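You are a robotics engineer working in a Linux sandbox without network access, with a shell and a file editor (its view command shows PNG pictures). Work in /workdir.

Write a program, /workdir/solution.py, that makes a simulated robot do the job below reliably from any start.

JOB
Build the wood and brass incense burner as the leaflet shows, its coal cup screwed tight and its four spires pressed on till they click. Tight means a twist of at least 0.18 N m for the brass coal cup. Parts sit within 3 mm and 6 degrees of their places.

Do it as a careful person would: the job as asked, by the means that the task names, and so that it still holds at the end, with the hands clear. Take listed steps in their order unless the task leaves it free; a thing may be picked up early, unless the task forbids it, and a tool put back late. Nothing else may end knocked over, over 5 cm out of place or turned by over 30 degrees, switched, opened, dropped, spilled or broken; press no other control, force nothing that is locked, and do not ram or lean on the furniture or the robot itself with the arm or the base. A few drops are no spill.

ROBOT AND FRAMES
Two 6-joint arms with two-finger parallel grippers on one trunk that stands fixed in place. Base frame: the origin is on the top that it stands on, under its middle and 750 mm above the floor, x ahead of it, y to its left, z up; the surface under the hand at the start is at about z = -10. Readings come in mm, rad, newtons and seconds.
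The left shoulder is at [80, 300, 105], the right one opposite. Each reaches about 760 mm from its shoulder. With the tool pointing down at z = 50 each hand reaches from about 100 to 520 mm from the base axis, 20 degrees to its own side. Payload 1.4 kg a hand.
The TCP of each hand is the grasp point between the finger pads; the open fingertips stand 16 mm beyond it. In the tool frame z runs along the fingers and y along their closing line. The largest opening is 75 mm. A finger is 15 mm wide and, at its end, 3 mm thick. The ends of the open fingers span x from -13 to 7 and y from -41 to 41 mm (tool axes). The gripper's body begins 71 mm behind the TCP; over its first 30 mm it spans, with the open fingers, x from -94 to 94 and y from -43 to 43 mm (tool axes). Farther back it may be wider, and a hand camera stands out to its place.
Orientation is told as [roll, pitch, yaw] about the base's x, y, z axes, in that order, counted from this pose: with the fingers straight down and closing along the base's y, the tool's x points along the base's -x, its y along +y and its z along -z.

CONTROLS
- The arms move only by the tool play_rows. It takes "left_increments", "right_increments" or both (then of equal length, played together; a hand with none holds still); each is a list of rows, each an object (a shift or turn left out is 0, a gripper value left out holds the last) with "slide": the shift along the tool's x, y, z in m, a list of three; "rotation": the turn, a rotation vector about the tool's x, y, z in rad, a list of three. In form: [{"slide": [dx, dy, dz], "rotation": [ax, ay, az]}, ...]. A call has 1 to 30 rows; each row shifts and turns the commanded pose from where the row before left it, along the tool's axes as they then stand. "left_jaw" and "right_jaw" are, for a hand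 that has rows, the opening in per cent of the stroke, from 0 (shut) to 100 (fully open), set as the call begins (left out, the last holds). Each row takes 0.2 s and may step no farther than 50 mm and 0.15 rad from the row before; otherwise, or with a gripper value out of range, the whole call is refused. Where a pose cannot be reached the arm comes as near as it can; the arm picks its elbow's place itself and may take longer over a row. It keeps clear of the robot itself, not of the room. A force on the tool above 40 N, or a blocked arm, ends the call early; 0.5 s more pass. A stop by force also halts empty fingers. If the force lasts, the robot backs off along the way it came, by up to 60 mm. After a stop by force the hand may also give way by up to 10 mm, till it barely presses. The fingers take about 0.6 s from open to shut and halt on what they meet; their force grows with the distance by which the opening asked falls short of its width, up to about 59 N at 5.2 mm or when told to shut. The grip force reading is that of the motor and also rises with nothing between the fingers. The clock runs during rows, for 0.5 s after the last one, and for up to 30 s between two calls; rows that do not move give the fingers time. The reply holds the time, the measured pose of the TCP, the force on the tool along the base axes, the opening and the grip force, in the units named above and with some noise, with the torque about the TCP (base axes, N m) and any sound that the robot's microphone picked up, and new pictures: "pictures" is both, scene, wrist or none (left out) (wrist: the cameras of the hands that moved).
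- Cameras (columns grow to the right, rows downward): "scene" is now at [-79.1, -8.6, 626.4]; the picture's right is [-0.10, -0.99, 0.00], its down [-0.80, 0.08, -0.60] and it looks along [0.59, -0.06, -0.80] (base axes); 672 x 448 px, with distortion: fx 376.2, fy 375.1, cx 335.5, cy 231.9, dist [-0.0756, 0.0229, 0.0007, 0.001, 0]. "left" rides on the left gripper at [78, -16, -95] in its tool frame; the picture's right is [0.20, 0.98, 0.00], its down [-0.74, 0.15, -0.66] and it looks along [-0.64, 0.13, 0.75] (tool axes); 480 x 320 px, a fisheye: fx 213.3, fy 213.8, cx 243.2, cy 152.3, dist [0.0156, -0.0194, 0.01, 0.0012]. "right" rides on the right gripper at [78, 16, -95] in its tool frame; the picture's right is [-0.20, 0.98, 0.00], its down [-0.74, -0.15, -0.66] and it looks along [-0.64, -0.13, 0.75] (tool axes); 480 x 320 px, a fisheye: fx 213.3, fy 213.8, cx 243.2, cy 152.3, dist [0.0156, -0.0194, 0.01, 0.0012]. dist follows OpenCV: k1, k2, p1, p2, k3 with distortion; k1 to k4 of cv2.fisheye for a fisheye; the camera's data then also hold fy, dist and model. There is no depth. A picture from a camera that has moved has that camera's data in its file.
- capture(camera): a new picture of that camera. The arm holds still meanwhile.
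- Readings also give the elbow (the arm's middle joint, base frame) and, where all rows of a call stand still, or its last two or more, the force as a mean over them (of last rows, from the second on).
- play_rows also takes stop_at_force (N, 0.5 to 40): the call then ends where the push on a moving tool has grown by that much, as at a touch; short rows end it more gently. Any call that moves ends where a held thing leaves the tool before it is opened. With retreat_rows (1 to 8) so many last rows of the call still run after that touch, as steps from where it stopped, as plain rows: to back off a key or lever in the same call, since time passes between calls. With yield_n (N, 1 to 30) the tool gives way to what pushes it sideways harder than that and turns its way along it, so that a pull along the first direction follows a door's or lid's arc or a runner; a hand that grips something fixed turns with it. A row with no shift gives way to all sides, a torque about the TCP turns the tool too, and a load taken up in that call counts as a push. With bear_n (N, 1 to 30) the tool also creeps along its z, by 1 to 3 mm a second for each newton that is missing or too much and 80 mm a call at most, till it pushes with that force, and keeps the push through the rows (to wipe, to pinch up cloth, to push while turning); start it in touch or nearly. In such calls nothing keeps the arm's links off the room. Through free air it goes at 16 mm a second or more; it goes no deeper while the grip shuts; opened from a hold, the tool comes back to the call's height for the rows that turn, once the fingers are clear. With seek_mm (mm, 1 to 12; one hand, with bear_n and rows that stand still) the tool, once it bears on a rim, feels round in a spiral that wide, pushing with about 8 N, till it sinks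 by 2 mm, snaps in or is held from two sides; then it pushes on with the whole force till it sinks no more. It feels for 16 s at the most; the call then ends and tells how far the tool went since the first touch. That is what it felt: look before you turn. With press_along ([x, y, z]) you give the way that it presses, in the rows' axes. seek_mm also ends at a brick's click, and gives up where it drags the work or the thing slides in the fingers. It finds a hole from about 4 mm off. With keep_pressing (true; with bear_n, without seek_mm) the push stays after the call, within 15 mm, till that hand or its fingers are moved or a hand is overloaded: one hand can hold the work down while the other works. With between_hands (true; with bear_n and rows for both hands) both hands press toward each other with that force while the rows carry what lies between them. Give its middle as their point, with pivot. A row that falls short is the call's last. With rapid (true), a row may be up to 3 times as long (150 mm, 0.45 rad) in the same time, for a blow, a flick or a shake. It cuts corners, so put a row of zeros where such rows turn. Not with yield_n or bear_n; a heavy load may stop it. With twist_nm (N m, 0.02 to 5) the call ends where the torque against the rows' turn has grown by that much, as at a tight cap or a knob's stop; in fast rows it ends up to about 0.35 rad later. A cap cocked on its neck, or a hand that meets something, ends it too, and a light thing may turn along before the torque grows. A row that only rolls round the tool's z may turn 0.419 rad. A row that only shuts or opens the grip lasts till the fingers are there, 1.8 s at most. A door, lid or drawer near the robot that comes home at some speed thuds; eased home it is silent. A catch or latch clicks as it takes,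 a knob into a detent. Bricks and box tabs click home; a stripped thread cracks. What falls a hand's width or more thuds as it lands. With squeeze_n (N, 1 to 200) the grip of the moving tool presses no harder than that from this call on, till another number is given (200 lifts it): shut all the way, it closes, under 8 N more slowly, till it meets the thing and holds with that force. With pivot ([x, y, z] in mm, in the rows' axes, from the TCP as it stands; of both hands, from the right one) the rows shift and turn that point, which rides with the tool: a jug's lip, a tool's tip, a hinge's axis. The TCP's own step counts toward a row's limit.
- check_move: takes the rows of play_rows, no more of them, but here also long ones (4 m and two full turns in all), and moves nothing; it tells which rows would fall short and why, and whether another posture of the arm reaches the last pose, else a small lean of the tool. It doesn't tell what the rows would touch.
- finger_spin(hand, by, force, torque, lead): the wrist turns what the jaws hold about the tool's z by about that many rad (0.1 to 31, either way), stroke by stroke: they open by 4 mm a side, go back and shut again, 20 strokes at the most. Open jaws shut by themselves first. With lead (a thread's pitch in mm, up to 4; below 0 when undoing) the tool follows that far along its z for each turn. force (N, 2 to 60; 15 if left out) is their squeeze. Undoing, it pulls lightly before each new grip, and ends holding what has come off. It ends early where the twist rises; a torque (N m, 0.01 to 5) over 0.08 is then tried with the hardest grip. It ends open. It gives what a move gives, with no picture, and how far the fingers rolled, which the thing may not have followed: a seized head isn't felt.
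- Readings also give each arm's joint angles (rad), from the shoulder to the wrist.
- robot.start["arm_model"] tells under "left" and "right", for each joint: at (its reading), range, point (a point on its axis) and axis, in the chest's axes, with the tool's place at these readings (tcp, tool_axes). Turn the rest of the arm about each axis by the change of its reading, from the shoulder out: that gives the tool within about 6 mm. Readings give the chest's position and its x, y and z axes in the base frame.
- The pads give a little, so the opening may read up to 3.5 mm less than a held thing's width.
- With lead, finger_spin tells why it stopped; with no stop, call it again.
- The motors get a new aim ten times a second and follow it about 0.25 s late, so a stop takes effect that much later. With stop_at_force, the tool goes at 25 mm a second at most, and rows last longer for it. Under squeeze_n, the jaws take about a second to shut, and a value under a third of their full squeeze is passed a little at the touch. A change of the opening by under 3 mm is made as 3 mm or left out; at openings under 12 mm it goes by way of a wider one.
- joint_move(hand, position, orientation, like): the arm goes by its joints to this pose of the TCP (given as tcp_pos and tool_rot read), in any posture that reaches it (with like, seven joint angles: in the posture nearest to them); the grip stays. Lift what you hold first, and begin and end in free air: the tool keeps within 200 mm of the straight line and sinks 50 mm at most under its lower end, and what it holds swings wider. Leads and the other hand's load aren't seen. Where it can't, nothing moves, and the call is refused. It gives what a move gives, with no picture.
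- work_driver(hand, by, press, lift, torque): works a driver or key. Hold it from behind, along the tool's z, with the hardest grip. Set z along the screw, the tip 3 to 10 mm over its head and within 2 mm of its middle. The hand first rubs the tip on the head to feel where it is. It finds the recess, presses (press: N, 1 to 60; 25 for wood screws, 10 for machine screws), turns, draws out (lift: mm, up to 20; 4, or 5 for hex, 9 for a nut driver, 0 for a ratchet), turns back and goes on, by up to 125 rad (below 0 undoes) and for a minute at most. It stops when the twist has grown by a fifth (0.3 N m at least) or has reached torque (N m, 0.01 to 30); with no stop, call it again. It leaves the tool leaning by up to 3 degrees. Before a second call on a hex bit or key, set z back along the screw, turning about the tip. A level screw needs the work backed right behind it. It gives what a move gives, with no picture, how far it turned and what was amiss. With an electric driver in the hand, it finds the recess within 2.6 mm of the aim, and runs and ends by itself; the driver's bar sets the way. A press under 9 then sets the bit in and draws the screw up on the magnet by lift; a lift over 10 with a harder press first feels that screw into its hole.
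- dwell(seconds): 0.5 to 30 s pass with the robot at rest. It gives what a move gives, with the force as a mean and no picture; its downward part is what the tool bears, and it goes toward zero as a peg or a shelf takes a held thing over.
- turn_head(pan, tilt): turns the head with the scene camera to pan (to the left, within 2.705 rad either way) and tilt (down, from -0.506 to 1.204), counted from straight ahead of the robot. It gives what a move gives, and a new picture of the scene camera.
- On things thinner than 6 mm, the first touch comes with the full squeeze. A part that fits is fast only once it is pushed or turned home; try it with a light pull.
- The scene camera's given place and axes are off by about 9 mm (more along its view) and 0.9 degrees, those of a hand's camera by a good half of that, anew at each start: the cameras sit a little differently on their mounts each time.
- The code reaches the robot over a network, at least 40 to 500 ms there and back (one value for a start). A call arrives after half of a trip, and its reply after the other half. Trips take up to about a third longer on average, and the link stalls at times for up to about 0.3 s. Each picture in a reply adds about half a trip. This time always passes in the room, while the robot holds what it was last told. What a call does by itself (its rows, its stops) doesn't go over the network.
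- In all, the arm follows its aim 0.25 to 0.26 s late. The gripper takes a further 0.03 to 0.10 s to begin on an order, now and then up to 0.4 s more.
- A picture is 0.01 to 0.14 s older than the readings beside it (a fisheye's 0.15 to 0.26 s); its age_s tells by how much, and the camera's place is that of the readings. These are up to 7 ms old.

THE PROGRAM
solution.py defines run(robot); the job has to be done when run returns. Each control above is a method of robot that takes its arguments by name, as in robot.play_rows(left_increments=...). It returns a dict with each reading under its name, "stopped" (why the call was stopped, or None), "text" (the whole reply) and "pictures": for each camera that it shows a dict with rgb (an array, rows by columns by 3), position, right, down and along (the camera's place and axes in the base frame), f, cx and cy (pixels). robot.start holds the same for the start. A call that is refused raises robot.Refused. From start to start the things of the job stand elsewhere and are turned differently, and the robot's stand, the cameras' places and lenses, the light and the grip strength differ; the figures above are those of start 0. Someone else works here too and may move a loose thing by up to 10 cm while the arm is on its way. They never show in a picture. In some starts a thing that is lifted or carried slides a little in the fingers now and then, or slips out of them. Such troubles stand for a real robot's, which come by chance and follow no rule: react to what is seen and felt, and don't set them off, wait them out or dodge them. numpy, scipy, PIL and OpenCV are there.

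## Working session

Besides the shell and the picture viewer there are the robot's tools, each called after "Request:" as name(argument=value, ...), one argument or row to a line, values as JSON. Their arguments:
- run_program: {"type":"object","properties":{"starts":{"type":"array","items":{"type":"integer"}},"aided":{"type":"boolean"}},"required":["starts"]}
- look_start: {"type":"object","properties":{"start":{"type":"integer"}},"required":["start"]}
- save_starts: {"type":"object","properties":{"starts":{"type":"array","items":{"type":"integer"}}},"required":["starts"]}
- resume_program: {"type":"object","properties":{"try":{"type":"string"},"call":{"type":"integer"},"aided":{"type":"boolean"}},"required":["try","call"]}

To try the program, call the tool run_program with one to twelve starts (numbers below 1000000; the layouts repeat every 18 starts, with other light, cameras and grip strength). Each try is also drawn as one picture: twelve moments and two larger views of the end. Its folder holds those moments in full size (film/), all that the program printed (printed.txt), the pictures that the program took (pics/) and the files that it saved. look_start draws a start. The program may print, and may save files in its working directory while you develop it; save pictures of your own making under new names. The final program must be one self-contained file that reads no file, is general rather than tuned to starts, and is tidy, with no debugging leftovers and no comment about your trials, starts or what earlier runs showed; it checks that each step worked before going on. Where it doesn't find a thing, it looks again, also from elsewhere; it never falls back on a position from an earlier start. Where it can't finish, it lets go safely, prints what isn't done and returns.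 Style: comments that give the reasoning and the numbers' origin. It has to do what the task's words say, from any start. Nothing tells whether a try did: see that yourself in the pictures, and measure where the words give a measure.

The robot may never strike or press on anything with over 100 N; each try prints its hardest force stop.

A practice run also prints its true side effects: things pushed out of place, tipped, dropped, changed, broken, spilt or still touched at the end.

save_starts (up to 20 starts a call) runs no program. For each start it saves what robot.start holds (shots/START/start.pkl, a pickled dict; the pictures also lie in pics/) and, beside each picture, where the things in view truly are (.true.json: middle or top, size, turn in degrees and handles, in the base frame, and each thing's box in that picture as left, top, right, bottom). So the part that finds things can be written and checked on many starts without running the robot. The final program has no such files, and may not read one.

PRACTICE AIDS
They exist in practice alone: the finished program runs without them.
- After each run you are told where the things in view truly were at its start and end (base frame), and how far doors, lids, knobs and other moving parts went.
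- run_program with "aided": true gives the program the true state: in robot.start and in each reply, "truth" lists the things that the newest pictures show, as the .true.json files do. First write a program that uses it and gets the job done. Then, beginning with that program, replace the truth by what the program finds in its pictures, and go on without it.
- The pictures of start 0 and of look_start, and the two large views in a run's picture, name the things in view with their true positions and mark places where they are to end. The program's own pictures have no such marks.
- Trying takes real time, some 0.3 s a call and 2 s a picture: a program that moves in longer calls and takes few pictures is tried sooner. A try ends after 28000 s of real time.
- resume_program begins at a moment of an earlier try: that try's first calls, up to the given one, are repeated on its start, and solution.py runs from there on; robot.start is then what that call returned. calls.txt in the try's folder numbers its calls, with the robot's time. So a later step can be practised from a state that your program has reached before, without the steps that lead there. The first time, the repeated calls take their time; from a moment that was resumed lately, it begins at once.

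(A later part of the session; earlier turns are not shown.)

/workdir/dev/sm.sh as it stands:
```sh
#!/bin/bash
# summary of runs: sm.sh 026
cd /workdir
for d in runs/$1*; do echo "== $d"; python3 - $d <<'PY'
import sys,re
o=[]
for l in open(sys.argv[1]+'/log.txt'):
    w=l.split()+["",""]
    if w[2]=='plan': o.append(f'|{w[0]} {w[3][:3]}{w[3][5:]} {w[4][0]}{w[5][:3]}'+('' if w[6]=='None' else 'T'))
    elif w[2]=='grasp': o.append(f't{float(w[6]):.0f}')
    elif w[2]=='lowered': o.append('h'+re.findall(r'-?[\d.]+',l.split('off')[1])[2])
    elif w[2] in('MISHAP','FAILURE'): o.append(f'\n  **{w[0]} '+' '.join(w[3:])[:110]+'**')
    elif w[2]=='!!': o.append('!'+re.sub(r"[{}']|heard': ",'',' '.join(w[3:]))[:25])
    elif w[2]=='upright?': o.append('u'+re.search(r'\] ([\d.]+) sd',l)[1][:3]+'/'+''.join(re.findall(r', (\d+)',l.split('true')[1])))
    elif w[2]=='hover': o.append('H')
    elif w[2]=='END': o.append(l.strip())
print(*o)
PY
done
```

Request:
run_program(
  starts=[37,41,42,43,45,47,50,38,39,44,49,51],
  aided=true,
)

```text
start 37: the program ran to its end; ended at 1010 s after 706 calls; force stops 0; side effects: none; picture: runs/040_start37/film.png
truly, at the start (base frame, mm): incense burner foot middle [307.0, -35.0, 70.0], turned 91.0 degrees; turned pillar middle [306.0, 137.0, 47.0], turned -78.0 degrees; turned pillar middle [317.0, 86.0, 47.0], turned -78.0 degrees; turned pillar middle [255.0, 126.0, 47.0], turned -78.0 degrees; turned pillar middle [266.0, 75.0, 47.0], turned -78.0 degrees; red middle spindle middle [104.0, 71.0, 27.0], turned 111.0 degrees; incense burner head middle [442.0, -320.0, 23.0], turned -3.0 degrees; pierced brass dome middle [493.0, -525.0, 20.0], turned -141.0 degrees; brass coal cup middle [266.0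, -187.0, 22.0], turned -79.0 degrees; brass corner spire middle [454.0, -11.0, 3.0], turned 112.0 degrees; brass corner spire middle [445.0, 286.0, 3.0], turned 168.0 degrees; brass corner spire middle [412.0, 60.0, 3.0], turned 70.0 degrees; brass corner spire middle [476.0, 75.0, 3.0], turned 28.0 degrees; leaflet middle [625.0, 195.0, 128.0], turned -90.0 degrees; pillar holder middle [286.0, 106.0, 5.0], turned -78.0 degrees; tin of brass polish middle [723.0, -473.0, 9.0], turned -75.0 degrees
truly, at the end (base frame, mm): incense burner foot middle [307.0, -35.0, 70.0], turned 91.0 degrees; turned pillar middle [277.0, -6.0, 81.0], turned -89.0 degrees; turned pillar middle [338.0, -65.0, 81.0], turned -120.0 degrees; turned pillar middle [278.0, -66.0, 81.0], turned -89.0 degrees; red middle spindle middle [307.0, -35.0, 81.0], turned 68.0 degrees; incense burner head middle [307.0, -35.0, 141.0], turned 1.0 degrees; pierced brass dome middle [307.0, -34.0, 207.0], turned -66.0 degrees; brass coal cup middle [307.0, -35.0, 162.0], turned -94.0 degrees; brass corner spire middle [359.0, 18.0, 177.0], turned 69.0 degrees; brass corner spire middle [254.0, 16.0, 177.0], turned -179.0 degrees; brass corner spire middle [360.0, -87.0, 177.0], turned 106.0 degrees; brass corner spire middle [255.0, -89.0, 177.0], turned 150.0 degrees
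BUILT

start 41: the program ran to its end; ended at 1109 s after 738 calls; force stops 0; side effects: none; picture: runs/040_start41/film.png
truly, at the start (base frame, mm): incense burner foot middle [309.0, -65.0, 66.0], turned -129.0 degrees; turned pillar middle [226.0, 139.0, 43.0], turned -66.0 degrees; turned pillar middle [248.0, 91.0, 43.0], turned -66.0 degrees; turned pillar middle [179.0, 117.0, 43.0], turned -66.0 degrees; turned pillar middle [200.0, 70.0, 43.0], turned -66.0 degrees; red middle spindle middle [252.0, 284.0, 23.0], turned 23.0 degrees; incense burner head middle [346.0, -288.0, 19.0], turned 13.0 degrees; pierced brass dome middle [507.0, -284.0, 16.0], turned 36.0 degrees; brass coal cup middle [182.0, -256.0, 18.0], turned 21.0 degrees; brass corner spire middle [535.0, 65.0, -2.0], turned -160.0 degrees; brass corner spire middle [211.0, 390.0, -2.0], turned 166.0 degrees; brass corner spire middle [484.0, 72.0, -2.0], turned 14.0 degrees; brass corner spire middle [507.0, 214.0, -2.0], turned -47.0 degrees; pillar holder middle [213.0, 104.0, 1.0], turned -66.0 degrees; leaflet middle [680.0, 108.0, 123.0], turned -91.0 degrees; tin of brass polish middle [714.0, -445.0, 5.0], turned -77.0 degrees
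truly, at the end (base frame, mm): incense burner foot middle [306.0, -64.0, 66.0], turned -130.0 degrees; turned pillar middle [264.0, -67.0, 77.0], turned -115.0 degrees; turned pillar middle [309.0, -106.0, 77.0], turned -85.0 degrees; turned pillar middle [302.0, -22.0, 77.0], turned -115.0 degrees; turned pillar middle [348.0, -60.0, 77.0], turned -145.0 degrees; red middle spindle middle [305.0, -64.0, 77.0], turned -76.0 degrees; incense burner head middle [306.0, -64.0, 136.0], turned 139.0 degrees; pierced brass dome middle [305.0, -64.0, 202.0], turned 87.0 degrees; brass coal cup middle [306.0, -64.0, 157.0], turned -16.0 degrees; brass corner spire middle [232.0, -70.0, 173.0], turned -176.0 degrees; brass corner spire middle [380.0, -58.0, 173.0], turned 121.0 degrees; brass corner spire middle [312.0, -138.0, 173.0], turned -174.0 degrees; brass corner spire middle [300.0, 10.0, 173.0], turned -70.0 degrees
BUILT

start 42: the program ran to its end; ended at 1415 s after 758 calls; force stops 0; side effects: none; picture: runs/040_start42/film.png
truly, at the start (base frame, mm): incense burner foot middle [202.0, -214.0, 69.0], turned 9.0 degrees; turned pillar middle [285.0, -26.0, 46.0], turned -126.0 degrees; turned pillar middle [255.0, -68.0, 46.0], turned -126.0 degrees; turned pillar middle [243.0, 5.0, 46.0], turned -126.0 degrees; turned pillar middle [213.0, -37.0, 46.0], turned -126.0 degrees; red middle spindle middle [244.0, 178.0, 26.0], turned 57.0 degrees; incense burner head middle [219.0, -447.0, 22.0], turned 48.0 degrees; pierced brass dome middle [388.0, -369.0, 19.0], turned 91.0 degrees; brass coal cup middle [378.0, -598.0, 21.0], turned -150.0 degrees; brass corner spire middle [395.0, 8.0, 2.0], turned -96.0 degrees; brass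 corner spire middle [351.0, -289.0, 2.0], turned 31.0 degrees; brass corner spire middle [365.0, -193.0, 2.0], turned 103.0 degrees; brass corner spire middle [52.0, 80.0, 2.0], turned -15.0 degrees; pillar holder middle [249.0, -31.0, 4.0], turned -126.0 degrees; leaflet middle [654.0, -87.0, 127.0], turned -100.0 degrees; black cake of wool middle [665.0, 624.0, 24.0], turned -93.0 degrees
truly, at the end (base frame, mm): incense burner foot middle [195.0, -216.0, 69.0], turned 2.0 degrees; turned pillar middle [226.0, -245.0, 80.0], turned 151.0 degrees; turned pillar middle [164.0, -187.0, 80.0], turned -119.0 degrees; turned pillar middle [166.0, -246.0, 80.0], turned -118.0 degrees; turned pillar middle [225.0, -185.0, 80.0], turned -178.0 degrees; red middle spindle middle [195.0, -215.0, 80.0], turned 56.0 degrees; incense burner head middle [196.0, -215.0, 140.0], turned -179.0 degrees; pierced brass dome middle [195.0, -216.0, 206.0], turned 137.0 degrees; brass coal cup middle [195.0, -216.0, 161.0], turned -118.0 degrees; brass corner spire middle [142.0, -164.0, 177.0], turned 96.0 degrees; brass corner spire middle [144.0, -269.0, 177.0], turned 136.0 degrees; brass corner spire middle [249.0, -267.0, 177.0], turned 65.0 degrees; brass corner spire middle [247.0, -162.0, 177.0], turned -162.0 degrees
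BUILT

start 43: the program ran to its end; ended at 587 s after 312 calls; force stops 0; side effects: none; picture: runs/040_start43/film.png
truly, at the start (base frame, mm): incense burner foot middle [309.0, -425.0, 69.0], turned -23.0 degrees; turned pillar middle [241.0, 85.0, 46.0], turned -63.0 degrees; turned pillar middle [264.0, 38.0, 46.0], turned -63.0 degrees; turned pillar middle [195.0, 61.0, 46.0], turned -63.0 degrees; turned pillar middle [218.0, 15.0, 46.0], turned -63.0 degrees; red middle spindle middle [154.0, -85.0, 26.0], turned -151.0 degrees; incense burner head middle [304.0, -158.0, 22.0], turned 137.0 degrees; pierced brass dome middle [48.0, -482.0, 19.0], turned -51.0 degrees; brass coal cup middle [135.0, -183.0, 21.0], turned 142.0 degrees; brass corner spire middle [400.0, 98.0, 2.0], turned 31.0 degrees; brass corner spire middle [60.0, -108.0, 2.0], turned -82.0 degrees; brass corner spire middle [345.0, 90.0, 2.0], turned 77.0 degrees; brass corner spire middle [71.0, 46.0, 2.0], turned -79.0 degrees; leaflet middle [569.0, -118.0, 127.0], turned -92.0 degrees; pillar holder middle [229.0, 50.0, 4.0], turned -63.0 degrees; tin of brass polish middle [563.0, -580.0, 8.0], turned -78.0 degrees
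truly, at the end (base frame, mm): incense burner foot middle [309.0, -425.0, 69.0], turned -23.0 degrees; turned pillar middle [292.0, -386.0, 80.0], turned -173.0 degrees; turned pillar middle [269.0, -441.0, 80.0], turned -128.0 degrees; turned pillar middle [347.0, -409.0, 80.0], turned -113.0 degrees; turned pillar middle [324.0, -464.0, 80.0], turned 142.0 degrees; red middle spindle middle [308.0, -425.0, 80.0], turned 137.0 degrees; incense burner head middle [308.0, -425.0, 140.0], turned 68.0 degrees; pierced brass dome middle [48.0, -482.0, 19.0], turned -51.0 degrees; brass coal cup middle [135.0, -183.0, 21.0], turned 142.0 degrees; brass corner spire middle [400.0, 98.0, 2.0], turned 31.0 degrees; brass corner spire middle [60.0, -108.0, 2.0], turned -82.0 degrees; brass corner spire middle [345.0, 90.0, 2.0], turned 77.0 degrees; brass corner spire middle [71.0, 46.0, 2.0], turned -79.0 degrees
FAILURE dev cap

start 45: the program ran to its end; ended at 1075 s after 704 calls; force stops 0; side effects: none; picture: runs/040_start45/film.png
truly, at the start (base frame, mm): incense burner foot middle [376.0, 10.0, 75.0], turned -66.0 degrees; turned pillar middle [117.0, 88.0, 52.0], turned -40.0 degrees; turned pillar middle [157.0, 55.0, 52.0], turned -40.0 degrees; turned pillar middle [84.0, 48.0, 52.0], turned -40.0 degrees; turned pillar middle [124.0, 15.0, 52.0], turned -40.0 degrees; red middle spindle middle [176.0, 314.0, 32.0], turned -116.0 degrees; incense burner head middle [548.0, -158.0, 28.0], turned 101.0 degrees; pierced brass dome middle [325.0, -165.0, 25.0], turned -109.0 degrees; brass coal cup middle [323.0, -345.0, 27.0], turned 158.0 degrees; brass corner spire middle [270.0, 82.0, 7.0], turned -108.0 degrees; brass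 corner spire middle [259.0, 211.0, 7.0], turned -43.0 degrees; brass corner spire middle [242.0, -94.0, 7.0], turned 175.0 degrees; brass corner spire middle [199.0, -17.0, 7.0], turned -164.0 degrees; leaflet middle [480.0, 261.0, 132.0], turned -43.0 degrees; pillar holder middle [121.0, 51.0, 10.0], turned -40.0 degrees
truly, at the end (base frame, mm): incense burner foot middle [377.0, 9.0, 75.0], turned -67.0 degrees; turned pillar middle [393.0, 48.0, 86.0], turned -67.0 degrees; turned pillar middle [338.0, 25.0, 86.0], turned -158.0 degrees; turned pillar middle [361.0, -30.0, 86.0], turned -67.0 degrees; red middle spindle middle [377.0, 10.0, 85.0], turned 153.0 degrees; incense burner head middle [377.0, 9.0, 145.0], turned 113.0 degrees; pierced brass dome middle [376.0, 10.0, 211.0], turned -101.0 degrees; brass coal cup middle [377.0, 9.0, 166.0], turned 175.0 degrees; brass corner spire middle [349.0, -59.0, 182.0], turned 127.0 degrees; brass corner spire middle [405.0, 78.0, 182.0], turned 144.0 degrees; brass corner spire middle [446.0, -19.0, 182.0], turned -150.0 degrees; brass corner spire middle [308.0, 38.0, 182.0], turned 128.0 degrees; leaflet middle [480.0, 261.0, 132.0], turned -43.0 degrees
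BUILT

start 47: the program ran to its end; ended at 1117 s after 756 calls; force stops 0; side effects: none; picture: runs/040_start47/film.png
truly, at the start (base frame, mm): incense burner foot middle [330.0, -54.0, 69.0], turned -92.0 degrees; turned pillar middle [411.0, 221.0, 45.0], turned -95.0 degrees; turned pillar middle [407.0, 169.0, 45.0], turned -95.0 degrees; turned pillar middle [360.0, 226.0, 45.0], turned -95.0 degrees; turned pillar middle [355.0, 174.0, 45.0], turned -95.0 degrees; red middle spindle middle [405.0, 72.0, 25.0], turned 114.0 degrees; incense burner head middle [290.0, -259.0, 21.0], turned 165.0 degrees; pierced brass dome middle [424.0, -299.0, 18.0], turned 14.0 degrees; brass coal cup middle [556.0, -406.0, 20.0], turned 88.0 degrees; brass corner spire middle [504.0, 188.0, 1.0], turned 94.0 degrees; brass corner spire middle [133.0, 163.0, 1.0], turned 171.0 degrees; brass corner spire middle [191.0, 4.0, 1.0], turned -21.0 degrees; brass corner spire middle [459.0, 32.0, 1.0], turned 5.0 degrees; pillar holder middle [383.0, 197.0, 3.0], turned -95.0 degrees; tin of brass polish middle [679.0, -486.0, 7.0], turned -79.0 degrees; leaflet middle [685.0, 72.0, 126.0], turned -95.0 degrees
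truly, at the end (base frame, mm): incense burner foot middle [331.0, -55.0, 69.0], turned -92.0 degrees; turned pillar middle [302.0, -23.0, 79.0], turned -138.0 degrees; turned pillar middle [299.0, -83.0, 79.0], turned -108.0 degrees; turned pillar middle [359.0, -86.0, 79.0], turned -123.0 degrees; turned pillar middle [362.0, -27.0, 79.0], turned -108.0 degrees; red middle spindle middle [330.0, -56.0, 79.0], turned 111.0 degrees; incense burner head middle [330.0, -55.0, 139.0], turned 177.0 degrees; pierced brass dome middle [330.0, -54.0, 205.0], turned 56.0 degrees; brass coal cup middle [331.0, -55.0, 160.0], turned 88.0 degrees; brass corner spire middle [380.0, -110.0, 176.0], turned 118.0 degrees; brass corner spire middle [275.0, -104.0, 176.0], turned -131.0 degrees; brass corner spire middle [281.0, 1.0, 176.0], turned 133.0 degrees; brass corner spire middle [386.0, -5.0, 176.0], turned 132.0 degrees
BUILT

start 50: the program ran to its end; ended at 1260 s after 770 calls; force stops 0; side effects: none; picture: runs/040_start50/film.png
truly, at the start (base frame, mm): incense burner foot middle [399.0, 91.0, 68.0], turned 2.0 degrees; turned pillar middle [250.0, 219.0, 45.0], turned -97.0 degrees; turned pillar middle [243.0, 168.0, 45.0], turned -97.0 degrees; turned pillar middle [198.0, 226.0, 45.0], turned -97.0 degrees; turned pillar middle [192.0, 174.0, 45.0], turned -97.0 degrees; red middle spindle middle [394.0, -47.0, 25.0], turned 172.0 degrees; incense burner head middle [260.0, -188.0, 21.0], turned 93.0 degrees; pierced brass dome middle [191.0, 12.0, 18.0], turned -178.0 degrees; brass coal cup middle [125.0, -199.0, 20.0], turned -115.0 degrees; brass corner spire middle [290.0, 59.0, 0.0], turned 104.0 degrees; brass corner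 spire middle [411.0, 246.0, 0.0], turned 90.0 degrees; brass corner spire middle [404.0, 379.0, 0.0], turned 145.0 degrees; brass corner spire middle [111.0, 181.0, 0.0], turned -123.0 degrees; pillar holder middle [221.0, 197.0, 3.0], turned -97.0 degrees; leaflet middle [638.0, 177.0, 125.0], turned -99.0 degrees; tin of brass polish middle [660.0, -398.0, 7.0], turned -81.0 degrees
truly, at the end (base frame, mm): incense burner foot middle [380.0, 77.0, 68.0], turned 2.0 degrees; turned pillar middle [349.0, 106.0, 79.0], turned -147.0 degrees; turned pillar middle [351.0, 46.0, 79.0], turned -103.0 degrees; red middle spindle middle [379.0, 77.0, 79.0], turned 180.0 degrees; incense burner head middle [380.0, 77.0, 138.0], turned 92.0 degrees; pierced brass dome middle [380.0, 77.0, 204.0], turned -146.0 degrees; brass coal cup middle [380.0, 77.0, 159.0], turned -77.0 degrees; brass corner spire middle [431.0, 131.0, 175.0], turned 104.0 degrees; brass corner spire middle [326.0, 128.0, 175.0], turned 144.0 degrees; brass corner spire middle [329.0, 23.0, 175.0], turned 136.0 degrees; brass corner spire middle [434.0, 26.0, 175.0], turned -98.0 degrees
BUILT

start 38: the program ran to its end; ended at 1157 s after 724 calls; force stops 0; side effects: none; picture: runs/040_start38/film.png
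truly, at the start (base frame, mm): incense burner foot middle [428.0, -143.0, 74.0], turned 141.0 degrees; turned pillar middle [362.0, 153.0, 51.0], turned -120.0 degrees; turned pillar middle [336.0, 108.0, 51.0], turned -120.0 degrees; turned pillar middle [317.0, 179.0, 51.0], turned -120.0 degrees; turned pillar middle [291.0, 134.0, 51.0], turned -120.0 degrees; red middle spindle middle [429.0, 222.0, 31.0], turned 26.0 degrees; incense burner head middle [223.0, -119.0, 27.0], turned -140.0 degrees; pierced brass dome middle [355.0, -340.0, 24.0], turned 133.0 degrees; brass coal cup middle [496.0, -365.0, 26.0], turned 179.0 degrees; brass corner spire middle [116.0, 221.0, 6.0], turned -45.0 degrees; brass corner spire middle [182.0, 229.0, 6.0], turned -96.0 degrees; brass corner spire middle [309.0, 40.0, 6.0], turned 145.0 degrees; brass corner spire middle [207.0, 99.0, 6.0], turned 38.0 degrees; pillar holder middle [327.0, 144.0, 9.0], turned -120.0 degrees; leaflet middle [599.0, 186.0, 132.0], turned -90.0 degrees; tin of brass polish middle [705.0, -492.0, 13.0], turned -77.0 degrees
truly, at the end (base frame, mm): incense burner foot middle [432.0, -144.0, 74.0], turned 141.0 degrees; turned pillar middle [616.0, -140.0, 8.0], turned 63.0 degrees; turned pillar middle [390.0, -148.0, 85.0], turned -25.0 degrees; turned pillar middle [428.0, -101.0, 85.0], turned -160.0 degrees; turned pillar middle [436.0, 82.0, 8.0], turned -166.0 degrees; red middle spindle middle [432.0, -144.0, 85.0], turned -16.0 degrees; incense burner head middle [433.0, -144.0, 145.0], turned 140.0 degrees; pierced brass dome middle [355.0, -340.0, 24.0], turned 133.0 degrees; brass coal cup middle [432.0, -144.0, 166.0], turned 107.0 degrees; brass corner spire middle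 [116.0, 221.0, 6.0], turned -45.0 degrees; brass corner spire middle [359.0, -150.0, 181.0], turned 125.0 degrees; brass corner spire middle [440.0, -217.0, 181.0], turned -159.0 degrees; brass corner spire middle [426.0, -70.0, 181.0], turned 141.0 degrees
FAILURE dev cap

start 39: the program ran to its end; ended at 1271 s after 870 calls; force stops 0; side effects: none; picture: runs/040_start39/film.png
truly, at the start (base frame, mm): incense burner foot middle [400.0, -187.0, 68.0], turned -49.0 degrees; turned pillar middle [319.0, 62.0, 45.0], turned -94.0 degrees; turned pillar middle [315.0, 10.0, 45.0], turned -94.0 degrees; turned pillar middle [267.0, 65.0, 45.0], turned -94.0 degrees; turned pillar middle [263.0, 13.0, 45.0], turned -94.0 degrees; red middle spindle middle [319.0, 199.0, 25.0], turned 106.0 degrees; incense burner head middle [420.0, -475.0, 21.0], turned -151.0 degrees; pierced brass dome middle [229.0, -454.0, 18.0], turned 36.0 degrees; brass coal cup middle [472.0, -336.0, 20.0], turned 154.0 degrees; brass corner spire middle [166.0, -53.0, 0.0], turned 111.0 degrees; brass corner spire middle [261.0, 263.0, 0.0], turned 152.0 degrees; brass corner spire middle [199.0, 52.0, 0.0], turned -92.0 degrees; brass corner spire middle [380.0, 114.0, 0.0], turned 7.0 degrees; leaflet middle [552.0, 135.0, 126.0], turned -90.0 degrees; pillar holder middle [291.0, 37.0, 3.0], turned -94.0 degrees; tin of brass polish middle [667.0, -586.0, 7.0], turned -81.0 degrees
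truly, at the end (base frame, mm): incense burner foot middle [399.0, -188.0, 68.0], turned -48.0 degrees; turned pillar middle [357.0, -186.0, 79.0], turned -138.0 degrees; turned pillar middle [397.0, -231.0, 79.0], turned -78.0 degrees; turned pillar middle [402.0, -146.0, 79.0], turned -94.0 degrees; turned pillar middle [441.0, -191.0, 79.0], turned -153.0 degrees; red middle spindle middle [399.0, -189.0, 79.0], turned 93.0 degrees; incense burner head middle [399.0, -188.0, 139.0], turned -138.0 degrees; pierced brass dome middle [399.0, -189.0, 205.0], turned 107.0 degrees; brass coal cup middle [399.0, -188.0, 160.0], turned 75.0 degrees; brass corner spire middle [395.0, -262.0, 175.0], turned -171.0 degrees; brass corner spire middle [325.0, -184.0, 175.0], turned 107.0 degrees; brass corner spire middle [473.0, -192.0, 175.0], turned 13.0 degrees; brass corner spire middle [403.0, -114.0, 175.0], turned 134.0 degrees
BUILT

start 44: the program ran to its end; ended at 1316 s after 788 calls; force stops 0; side effects: none; picture: runs/040_start44/film.png
truly, at the start (base frame, mm): incense burner foot middle [389.0, -7.0, 69.0], turned -6.0 degrees; turned pillar middle [194.0, 145.0, 46.0], turned -90.0 degrees; turned pillar middle [194.0, 93.0, 46.0], turned -90.0 degrees; turned pillar middle [142.0, 145.0, 46.0], turned -90.0 degrees; turned pillar middle [142.0, 93.0, 46.0], turned -90.0 degrees; red middle spindle middle [234.0, -99.0, 26.0], turned -93.0 degrees; incense burner head middle [262.0, -363.0, 22.0], turned -102.0 degrees; pierced brass dome middle [388.0, -146.0, 19.0], turned 141.0 degrees; brass coal cup middle [141.0, -205.0, 21.0], turned 91.0 degrees; brass corner spire middle [267.0, 363.0, 1.0], turned -80.0 degrees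; brass corner spire middle [265.0, 119.0, 1.0], turned -35.0 degrees; brass corner spire middle [208.0, 253.0, 1.0], turned -78.0 degrees; brass corner spire middle [256.0, 425.0, 1.0], turned 18.0 degrees; tin of brass polish middle [629.0, -435.0, 8.0], turned -81.0 degrees; pillar holder middle [168.0, 119.0, 4.0], turned -90.0 degrees; leaflet middle [609.0, 33.0, 126.0], turned -94.0 degrees
truly, at the end (base frame, mm): incense burner foot middle [386.0, -8.0, 69.0], turned -6.0 degrees; turned pillar middle [359.0, 25.0, 80.0], turned -127.0 degrees; turned pillar middle [412.0, -42.0, 80.0], turned -65.0 degrees; turned pillar middle [352.0, -35.0, 80.0], turned -127.0 degrees; red middle spindle middle [386.0, -9.0, 80.0], turned -120.0 degrees; incense burner head middle [385.0, -8.0, 139.0], turned -7.0 degrees; pierced brass dome middle [386.0, -8.0, 205.0], turned 149.0 degrees; brass coal cup middle [386.0, -8.0, 160.0], turned 133.0 degrees; brass corner spire middle [444.0, 38.0, 176.0], turned 115.0 degrees; brass corner spire middle [431.0, -67.0, 176.0], turned -138.0 degrees; brass corner spire middle [327.0, -54.0, 176.0], turned 134.0 degrees; brass corner spire middle [340.0, 50.0, 176.0], turned 124.0 degrees
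BUILT

start 49: the program ran to its end; ended at 1230 s after 840 calls; force stops 0; side effects: none; picture: runs/040_start49/film.png
truly, at the start (base frame, mm): incense burner foot middle [318.0, -120.0, 75.0], turned 89.0 degrees; turned pillar middle [390.0, 105.0, 51.0], turned -102.0 degrees; turned pillar middle [379.0, 54.0, 51.0], turned -102.0 degrees; turned pillar middle [339.0, 116.0, 51.0], turned -102.0 degrees; turned pillar middle [328.0, 65.0, 51.0], turned -102.0 degrees; red middle spindle middle [206.0, 294.0, 31.0], turned -27.0 degrees; incense burner head middle [249.0, -355.0, 27.0], turned 78.0 degrees; pierced brass dome middle [381.0, -395.0, 24.0], turned 0.0 degrees; brass coal cup middle [396.0, -297.0, 26.0], turned 6.0 degrees; brass corner spire middle [244.0, 192.0, 7.0], turned 0.0 degrees; brass corner spire middle [307.0, 224.0, 7.0], turned 53.0 degrees; brass corner spire middle [454.0, 96.0, 7.0], turned 130.0 degrees; brass corner spire middle [135.0, -26.0, 7.0], turned 89.0 degrees; pillar holder middle [359.0, 85.0, 9.0], turned -102.0 degrees; leaflet middle [638.0, 37.0, 132.0], turned -84.0 degrees; tin of brass polish middle [649.0, -583.0, 13.0], turned -80.0 degrees
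truly, at the end (base frame, mm): incense burner foot middle [321.0, -125.0, 75.0], turned 96.0 degrees; turned pillar middle [288.0, -99.0, 85.0], turned -99.0 degrees; turned pillar middle [295.0, -159.0, 85.0], turned -115.0 degrees; red middle spindle middle [321.0, -124.0, 85.0], turned -72.0 degrees; incense burner head middle [322.0, -126.0, 145.0], turned -174.0 degrees; pierced brass dome middle [321.0, -125.0, 211.0], turned 36.0 degrees; brass coal cup middle [321.0, -125.0, 166.0], turned -28.0 degrees; brass corner spire middle [264.0, -79.0, 182.0], turned 148.0 degrees; brass corner spire middle [368.0, -68.0, 182.0], turned 110.0 degrees; brass corner spire middle [275.0, -183.0, 182.0], turned 171.0 degrees; brass corner spire middle [379.0, -172.0, 182.0], turned -123.0 degrees
BUILT

start 51: the program ran to its end; ended at 1434 s after 796 calls; force stops 0; side effects: none; picture: runs/040_start51/film.png
truly, at the start (base frame, mm): incense burner foot middle [340.0, -177.0, 72.0], turned -87.0 degrees; turned pillar middle [128.0, 131.0, 49.0], turned -64.0 degrees; turned pillar middle [151.0, 84.0, 49.0], turned -64.0 degrees; turned pillar middle [82.0, 108.0, 49.0], turned -64.0 degrees; turned pillar middle [104.0, 61.0, 49.0], turned -64.0 degrees; red middle spindle middle [155.0, -13.0, 29.0], turned -138.0 degrees; incense burner head middle [271.0, 38.0, 25.0], turned 173.0 degrees; pierced brass dome middle [275.0, -338.0, 22.0], turned 1.0 degrees; brass coal cup middle [194.0, -160.0, 24.0], turned 91.0 degrees; brass corner spire middle [161.0, 219.0, 4.0], turned 136.0 degrees; brass corner spire middle [214.0, 306.0, 4.0], turned 131.0 degrees; brass corner spire middle [339.0, 188.0, 4.0], turned -35.0 degrees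; brass corner spire middle [403.0, 208.0, 4.0], turned 30.0 degrees; leaflet middle [582.0, 152.0, 129.0], turned -94.0 degrees; tin of brass polish middle [616.0, -429.0, 11.0], turned -77.0 degrees; pillar holder middle [116.0, 96.0, 7.0], turned -64.0 degrees
truly, at the end (base frame, mm): incense burner foot middle [339.0, -177.0, 72.0], turned -88.0 degrees; turned pillar middle [308.0, -148.0, 83.0], turned -14.0 degrees; turned pillar middle [368.0, -146.0, 83.0], turned -62.0 degrees; turned pillar middle [310.0, -207.0, 83.0], turned -101.0 degrees; turned pillar middle [370.0, -206.0, 83.0], turned -169.0 degrees; red middle spindle middle [339.0, -177.0, 83.0], turned 170.0 degrees; incense burner head middle [339.0, -177.0, 143.0], turned -179.0 degrees; pierced brass dome middle [338.0, -176.0, 209.0], turned 62.0 degrees; brass coal cup middle [339.0, -177.0, 164.0], turned 86.0 degrees; brass corner spire middle [287.0, -230.0, 179.0], turned 108.0 degrees; brass corner spire middle [390.0, -123.0, 179.0], turned 122.0 degrees; brass corner spire middle [392.0, -228.0, 179.0], turned 93.0 degrees; brass corner spire middle [285.0, -125.0, 179.0], turned 122.0 degrees
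BUILT
```

```bash
cd /workdir && dev/sm.sh 040 | sed 's/ t3[0-9]//g; s/ !snap  /!/g' | uniq | cut -c1-900
```

```text
== runs/040_start37
|11 spi r0.0 h0.1 |50 pil3 l0.6 t22 h0.6 u0.1/0 |87 pil2 r0.2 h0.5 u0.3/0 |122 pil1 r0.0 h1. u4.3/1 u0.3/0 |161 pil0 l0.0 h1.1 u0.9/0 u0.2/1 H |205 hea r0.2 h0.5 |242 cup r1.0 t28 h3.6 |420 spi2 l1.7 t77 h0.6 |460 spi2 r2.8 h-0.1! |507 spi0 l2.6 t51 h0.6! |552 spi1 l2.9 t64 h-0.2! |611 spi3 l6.0 t90 h0.8! |673 dom r0.0 h-0.6 706 1010s END cpu 98.93
== runs/040_start38
|11 spi l0.6 t50 h-0. |55 pil2 r0.6 t22 h0.9 u0.3/0 |89 pil3 r0.4 h0.7 u0.3/0 |122 pil0 l0.3 t42 h1.5 u0.5/1 u0.1/1 
  **169 the pillar is not where it was  ** |172 pil1 l0.4 t42 h0.2 u0.3/0 |205 pil0 r2.8 t64 h1.2 u0.2/179 H 
  **248 no hand can look there  ** |249 hea r0.2 h0.9 |291 cup r1.2 h7.4 |484 spi1 l1.3 
  **489 the spire is not where it was  ** |493 spi1 l1.5 
  **506 the left hand met something on its way  ** |508 spi1 l1.5 t90 h1.8! |581 spi2 l1.3 t90 h0.1! |648 spi3 r1.4 t90 h1.2! 
  **713 no hand can bring the spire to its place  ** 
  **714 no hand can bring the spire to its place  ** 
  **715 no hand can bring the spire to its place  ** 
  **716 no hand can bring the spire to its place  ** 
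  **717 no hand can bring the spire to its place  ** 
  **718 no hand can bring the spire to its place  ** 
  **719 no hand can bring the spire to its place  ** 
  **720 no hand can bring the spire to its place  ** 
  **721 no hand can bring the spire to its place  ** 
  **722 no hand can bring the spire to its place  ** 
  **722 dev cap  ** 724 1157s END cpu 94.88
== runs/040_start39
|15 spi r0.1 h-1.1 |54 pil2 r0.3 h1.1 u0.4/0 |87 pil3 r0.3 h0.5 u0.1/0 |116 pil1 r0.3 h0.1 u0.3/0 |148 pil0 r0.0 h0. u0.9/0 u0.2/1 
  **180 the pillar does not sit right  ** |181 pil0 r0.3 h11.7 h0.5 u0.8/0 u0.1/1 H |228 hea r0.1 h-0.3 |265 cup r1.2 h4.3 |434 spi3 l1.2 t90 h-0.1 !thud   
  **484 the spire is not where it was  ** H |493 spi1 l1.4 
  **499 the spire is not where it was  ** |502 spi2 r1.5 t90 h0.2! |560 spi1 l1.3 t90 h0.9! |621 spi0 l4.6T t90 h-0.2 |657 spi0 l1.3 
  **668 the left hand met something on its way  ** |670 spi0 l1.4 t90 h0.9! |737 spi3 r6.6T t116 h-1. |774 spi3 l1.6 t90 h1.2! |839 dom r0.1 h-0.1 870 1271s END cpu 124.82
== runs/040_start41
|11 spi l0.3 h0.7 |50 pil2 r0.3 h-0. u0.3/0 |80 pil3 l0.1 h0.8 u0.3/0 |110 pil1 l0.2 h0.2 u0.4/0 |139 pil0 r0.1 h0.6 u0.6/0 u0.4/1 H |184 hea r0.3 !stopped: stopped in row 8 
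  **196 the right arm stopped: stopped in row 8 (right hand): the held thing left the tool; the commanded pose is now ** |199 hea r0.7 h-0.5 |240 cup l1.6 t48 h3.5 |419 spi1 l2.3 
  **424 the spire is not where it was  ** |427 spi1 l1.6 t90 h0.4! |485 spi3 l2.6 
  **488 the spire is not where it was  ** |491 spi3 r2.8 t51 h0.3! |532 spi0 l5.0T t90 h-0.3 |565 spi0 l1.6 t77 h0.6! |633 spi2 l5.5 t90 h0.7! |698 dom r0.1 h-0.9 738 1109s END cpu 109.57
== runs/040_start42
|15 spi l0.6 t40 h1. |60 pil0 r1.1 h10.4 h1.5 u0.6/1 u0.2/1 |99 pil1 r2.0 t22 h1.1 u0.8/0 u0.2/1 |133 pil2 l0.2 h0.7 u0.3/0 |163 pil3 l0.1 h0.9 u0.4/0 H |201 hea r4.8 
  **204 the head is not where it was  ** |208 hea r1.6 
  **211 the head is not where it was  ** H |217 hea r2.2 h0.9 |249 cup r2.2 h3.2 |439 spi1 l1.4 t90 h0.7! |498 spi0 r2.8 
  **510 the right hand met something on its way  ** |512 spi0 r3.2 t51 h0.8! |549 spi2 r5.2T t116 h-0.2 |586 spi2 l1.7 t77 h0.6 t56! |645 spi3 l6.6T t51 h1.7 |674 spi3 l2.2 t64 h0.2! |727 dom r0.5 t45 h-0.3 758 1415s END cpu 104.6
== runs/040_start43
|37 spi r0.1 h-0.1 H 
  **73 no hand can look there  ** H H H H H H H H H |133 pil2 r0.3 h0.4 u0.2/0 |168 pil1 r0.2 h0.6 u0.3/0 |198 pil3 r0.2 h0.7 u0.2/0 |225 pil0 r0.1 h0.3 u0.4/0 H |262 hea r0.3 h0.9 
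  **298 no hand can bring the coal cup to its place  ** 
  **299 no hand can bring the coal cup to its place  ** 
  **300 no hand can bring the coal cup to its place  ** 
  **301 no hand can bring the coal cup to its place  ** 
  **302 no hand can bring the coal cup to its place  ** 
  **303 no hand can bring the coal cup to its place  ** 
  **304 no hand can bring the coal cup to its place  ** 
  **305 no hand can bring the coal cup to its place  ** 
  **306 no hand can bring the coal cup to its place  ** 
  **307 no hand can bring the coal cup to its place  ** 
  **308 no hand can bring the coal cup to its place  ** 
  **309 no hand can bring the coal cup to its place  ** 
  **310 no hand can bring the coal cup to its place  ** 
  **310 dev cap  ** 312 587s END cpu 92.11
== runs/040_start44
|11 spi r0.1 h1. |54 pil2 r0.2 h0.8 u0.2/0 |85 pil3 l0.4 t22 h0.8 u0.3/1 |117 pil0 l0.1 h1. u1.1/0 u0.2/1 |154 pil1 r0.0 h0.4 u0.3/0 H |201 hea r0.2 h0.8 |243 cup l2.1 t48 h3.3 |432 spi0 l1.1 t90 h7.1 h7.9 h2.7 |511 spi0 l2.0 h1.9! |552 spi2 l1.2 t90 h0.9! |610 spi1 l1.5 t90 h1.2! |665 spi3 l5.0T t116 h-1.3 |693 spi3 r1.5 t91 h0.9 t40! |753 dom r0.2 t45 h-0.5 788 1316s END cpu 104.6
== runs/040_start45
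|15 spi r1.2 t60 h0.8 |52 pil0 l0.3 h-0.1 u0.1/0 |82 pil1 r0.2 h0.3 u0.1/1 |115 pil3 r0.1 h11.1 h0.6 u0.5/0 u0.4/0 |162 pil2 r0.3 h1.2 u0.2/0 H |201 hea r0.3 
  **204 the head is not where it was  ** H |212 hea r0.7 h-2.5 |251 cup r1.2 h3.1 |428 spi0 l1.2 t90 h1.1! |481 spi2 l1.8 t77 h0.2! |535 spi3 r2.0 t64 h5.7 h1.8 t40! |605 spi1 l2.1 t63 h-0.1! |664 dom l0.0 h-1. 704 1075s END cpu 100.61
== runs/040_start47
|11 spi r0.0 h0.6 |51 pil1 l0.2 h0.4 u0.2/0 |83 pil2 r0.3 h0.9 u0.4/0 |112 pil3 r0.2 t42 h0.7 u0.7/0 u0.1/1 |142 pil0 l0.0 h0.8 u0.1/0 H |178 hea l0.1 h-0.8 |227 cup r0.9 t28 h3.2 |400 spi1 l1.6 t77 h0.8 |439 spi1 r2.6 h0.5! |482 spi2 l3.1 t103 h0.8! |540 spi0 l5.1T t77 h-0.2 |572 spi0 r1.7 t90 h-2.9! |631 spi3 l4.0 t90 h4.6 h1.1! |713 dom r0.0 h-0.5 756 1117s END cpu 97.92
== runs/040_start49
|15 spi r0.6 t50 h96.9 h1.5 |67 pil0 l0.3 h0.6 u0.0/0 |103 pil1 r0.1 h11.2 h0.9 u0.5/0 u0.1/0 |147 pil2 r0.0 h11.1 h0.4 u1.3/1 u0.1/1 |190 pil3 l0.0 h0.1 u0.4/0 H |235 hea r0.2 h-0.1 |281 cup r0.9 
  **284 the coal cup is not where it was  ** |287 cup r1.3 
  **292 the coal cup is not where it was  ** |295 cup r1.2 h4. |469 spi0 l1.2 t90 h6.6 h7.2 h2.7 |558 spi0 l2.7 h0.2! |606 spi1 l1.2 t90 h0.8! |667 spi2 r1.5 t90 h1.1! |717 spi3 l4.1 t51 h2.9! |769 dom r0.0 h-0.3 
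  **807 the dome does not sit right  ** |808 dom r0.2 h-1.4 840 1230s END cpu 108.14
== runs/040_start50
|11 spi l0.0 h-1.5 |50 pil2 r0.9 t42 h0.9 u0.9/1 u1.4/2 u1.8/2 u0.8/5 u0.6/4 |129 pil3 l0.2 h-0.1 u0.2/0 |163 pil0 l0.1 h0.3 u0.9/0 u0.2/1 |198 pil1 r0.1 h0.3 u0.3/0 H |239 hea l0.2 h-0.4 |274 cup l1.9 t48 h9.8 h4.5 |463 spi2 l1.6 t77 h-0.4! |515 spi0 l2.1 t64 h1.8! |572 spi1 r8.0T 
  **575 the spire is not where it was  ** |578 spi1 r8.4T t83 h1.2 |604 spi1 r1.4 
  **609 the spire is not where it was  ** |612 spi1 r1.7 t90 h0.7 t40! |667 spi3 l7.1 t77 h0.3! |733 dom l0.0 h-0.8 770 1260s END cpu 111.79
== runs/040_start51
|11 spi r0.1 h-0.1 |50 pil2 r1.0 h-0.2 u0.5/1 u0.3/1 |86 pil3 r0.2 h0.3 u0.3/0 |121 pil1 r0.1 h0.6 u0.3/0 |151 pil0 l0.1 h0.6 u0.1/0 H |194 hea l0.1 h-0.8 |240 cup r1.3 t28 h4.5 |407 spi2 l1.2 t90 h1.3 |457 spi2 r2.7 h0.6! |495 spi3 l1.2 t90 h0.6! |556 spi0 l4.5 t90 h0.3! |621 spi1 r5.8T 
  **626 the spire needs another grip  ** |627 spi1 l2.3 
  **632 the spire needs another grip  ** |633 spi1 r6.6T 
  **643 the spire needs another grip  ** |645 spi1 l2.5 
  **650 the spire needs another grip  ** |651 spi1 l6.5T 
  **662 the left hand met something on its way  ** |664 spi1 l6.7T t116 h-0.3 |698 spi1 l2.0 t76 h0.1 t40! |761 dom r0.2 h-0.3 796 1434s END cpu 110.31
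```

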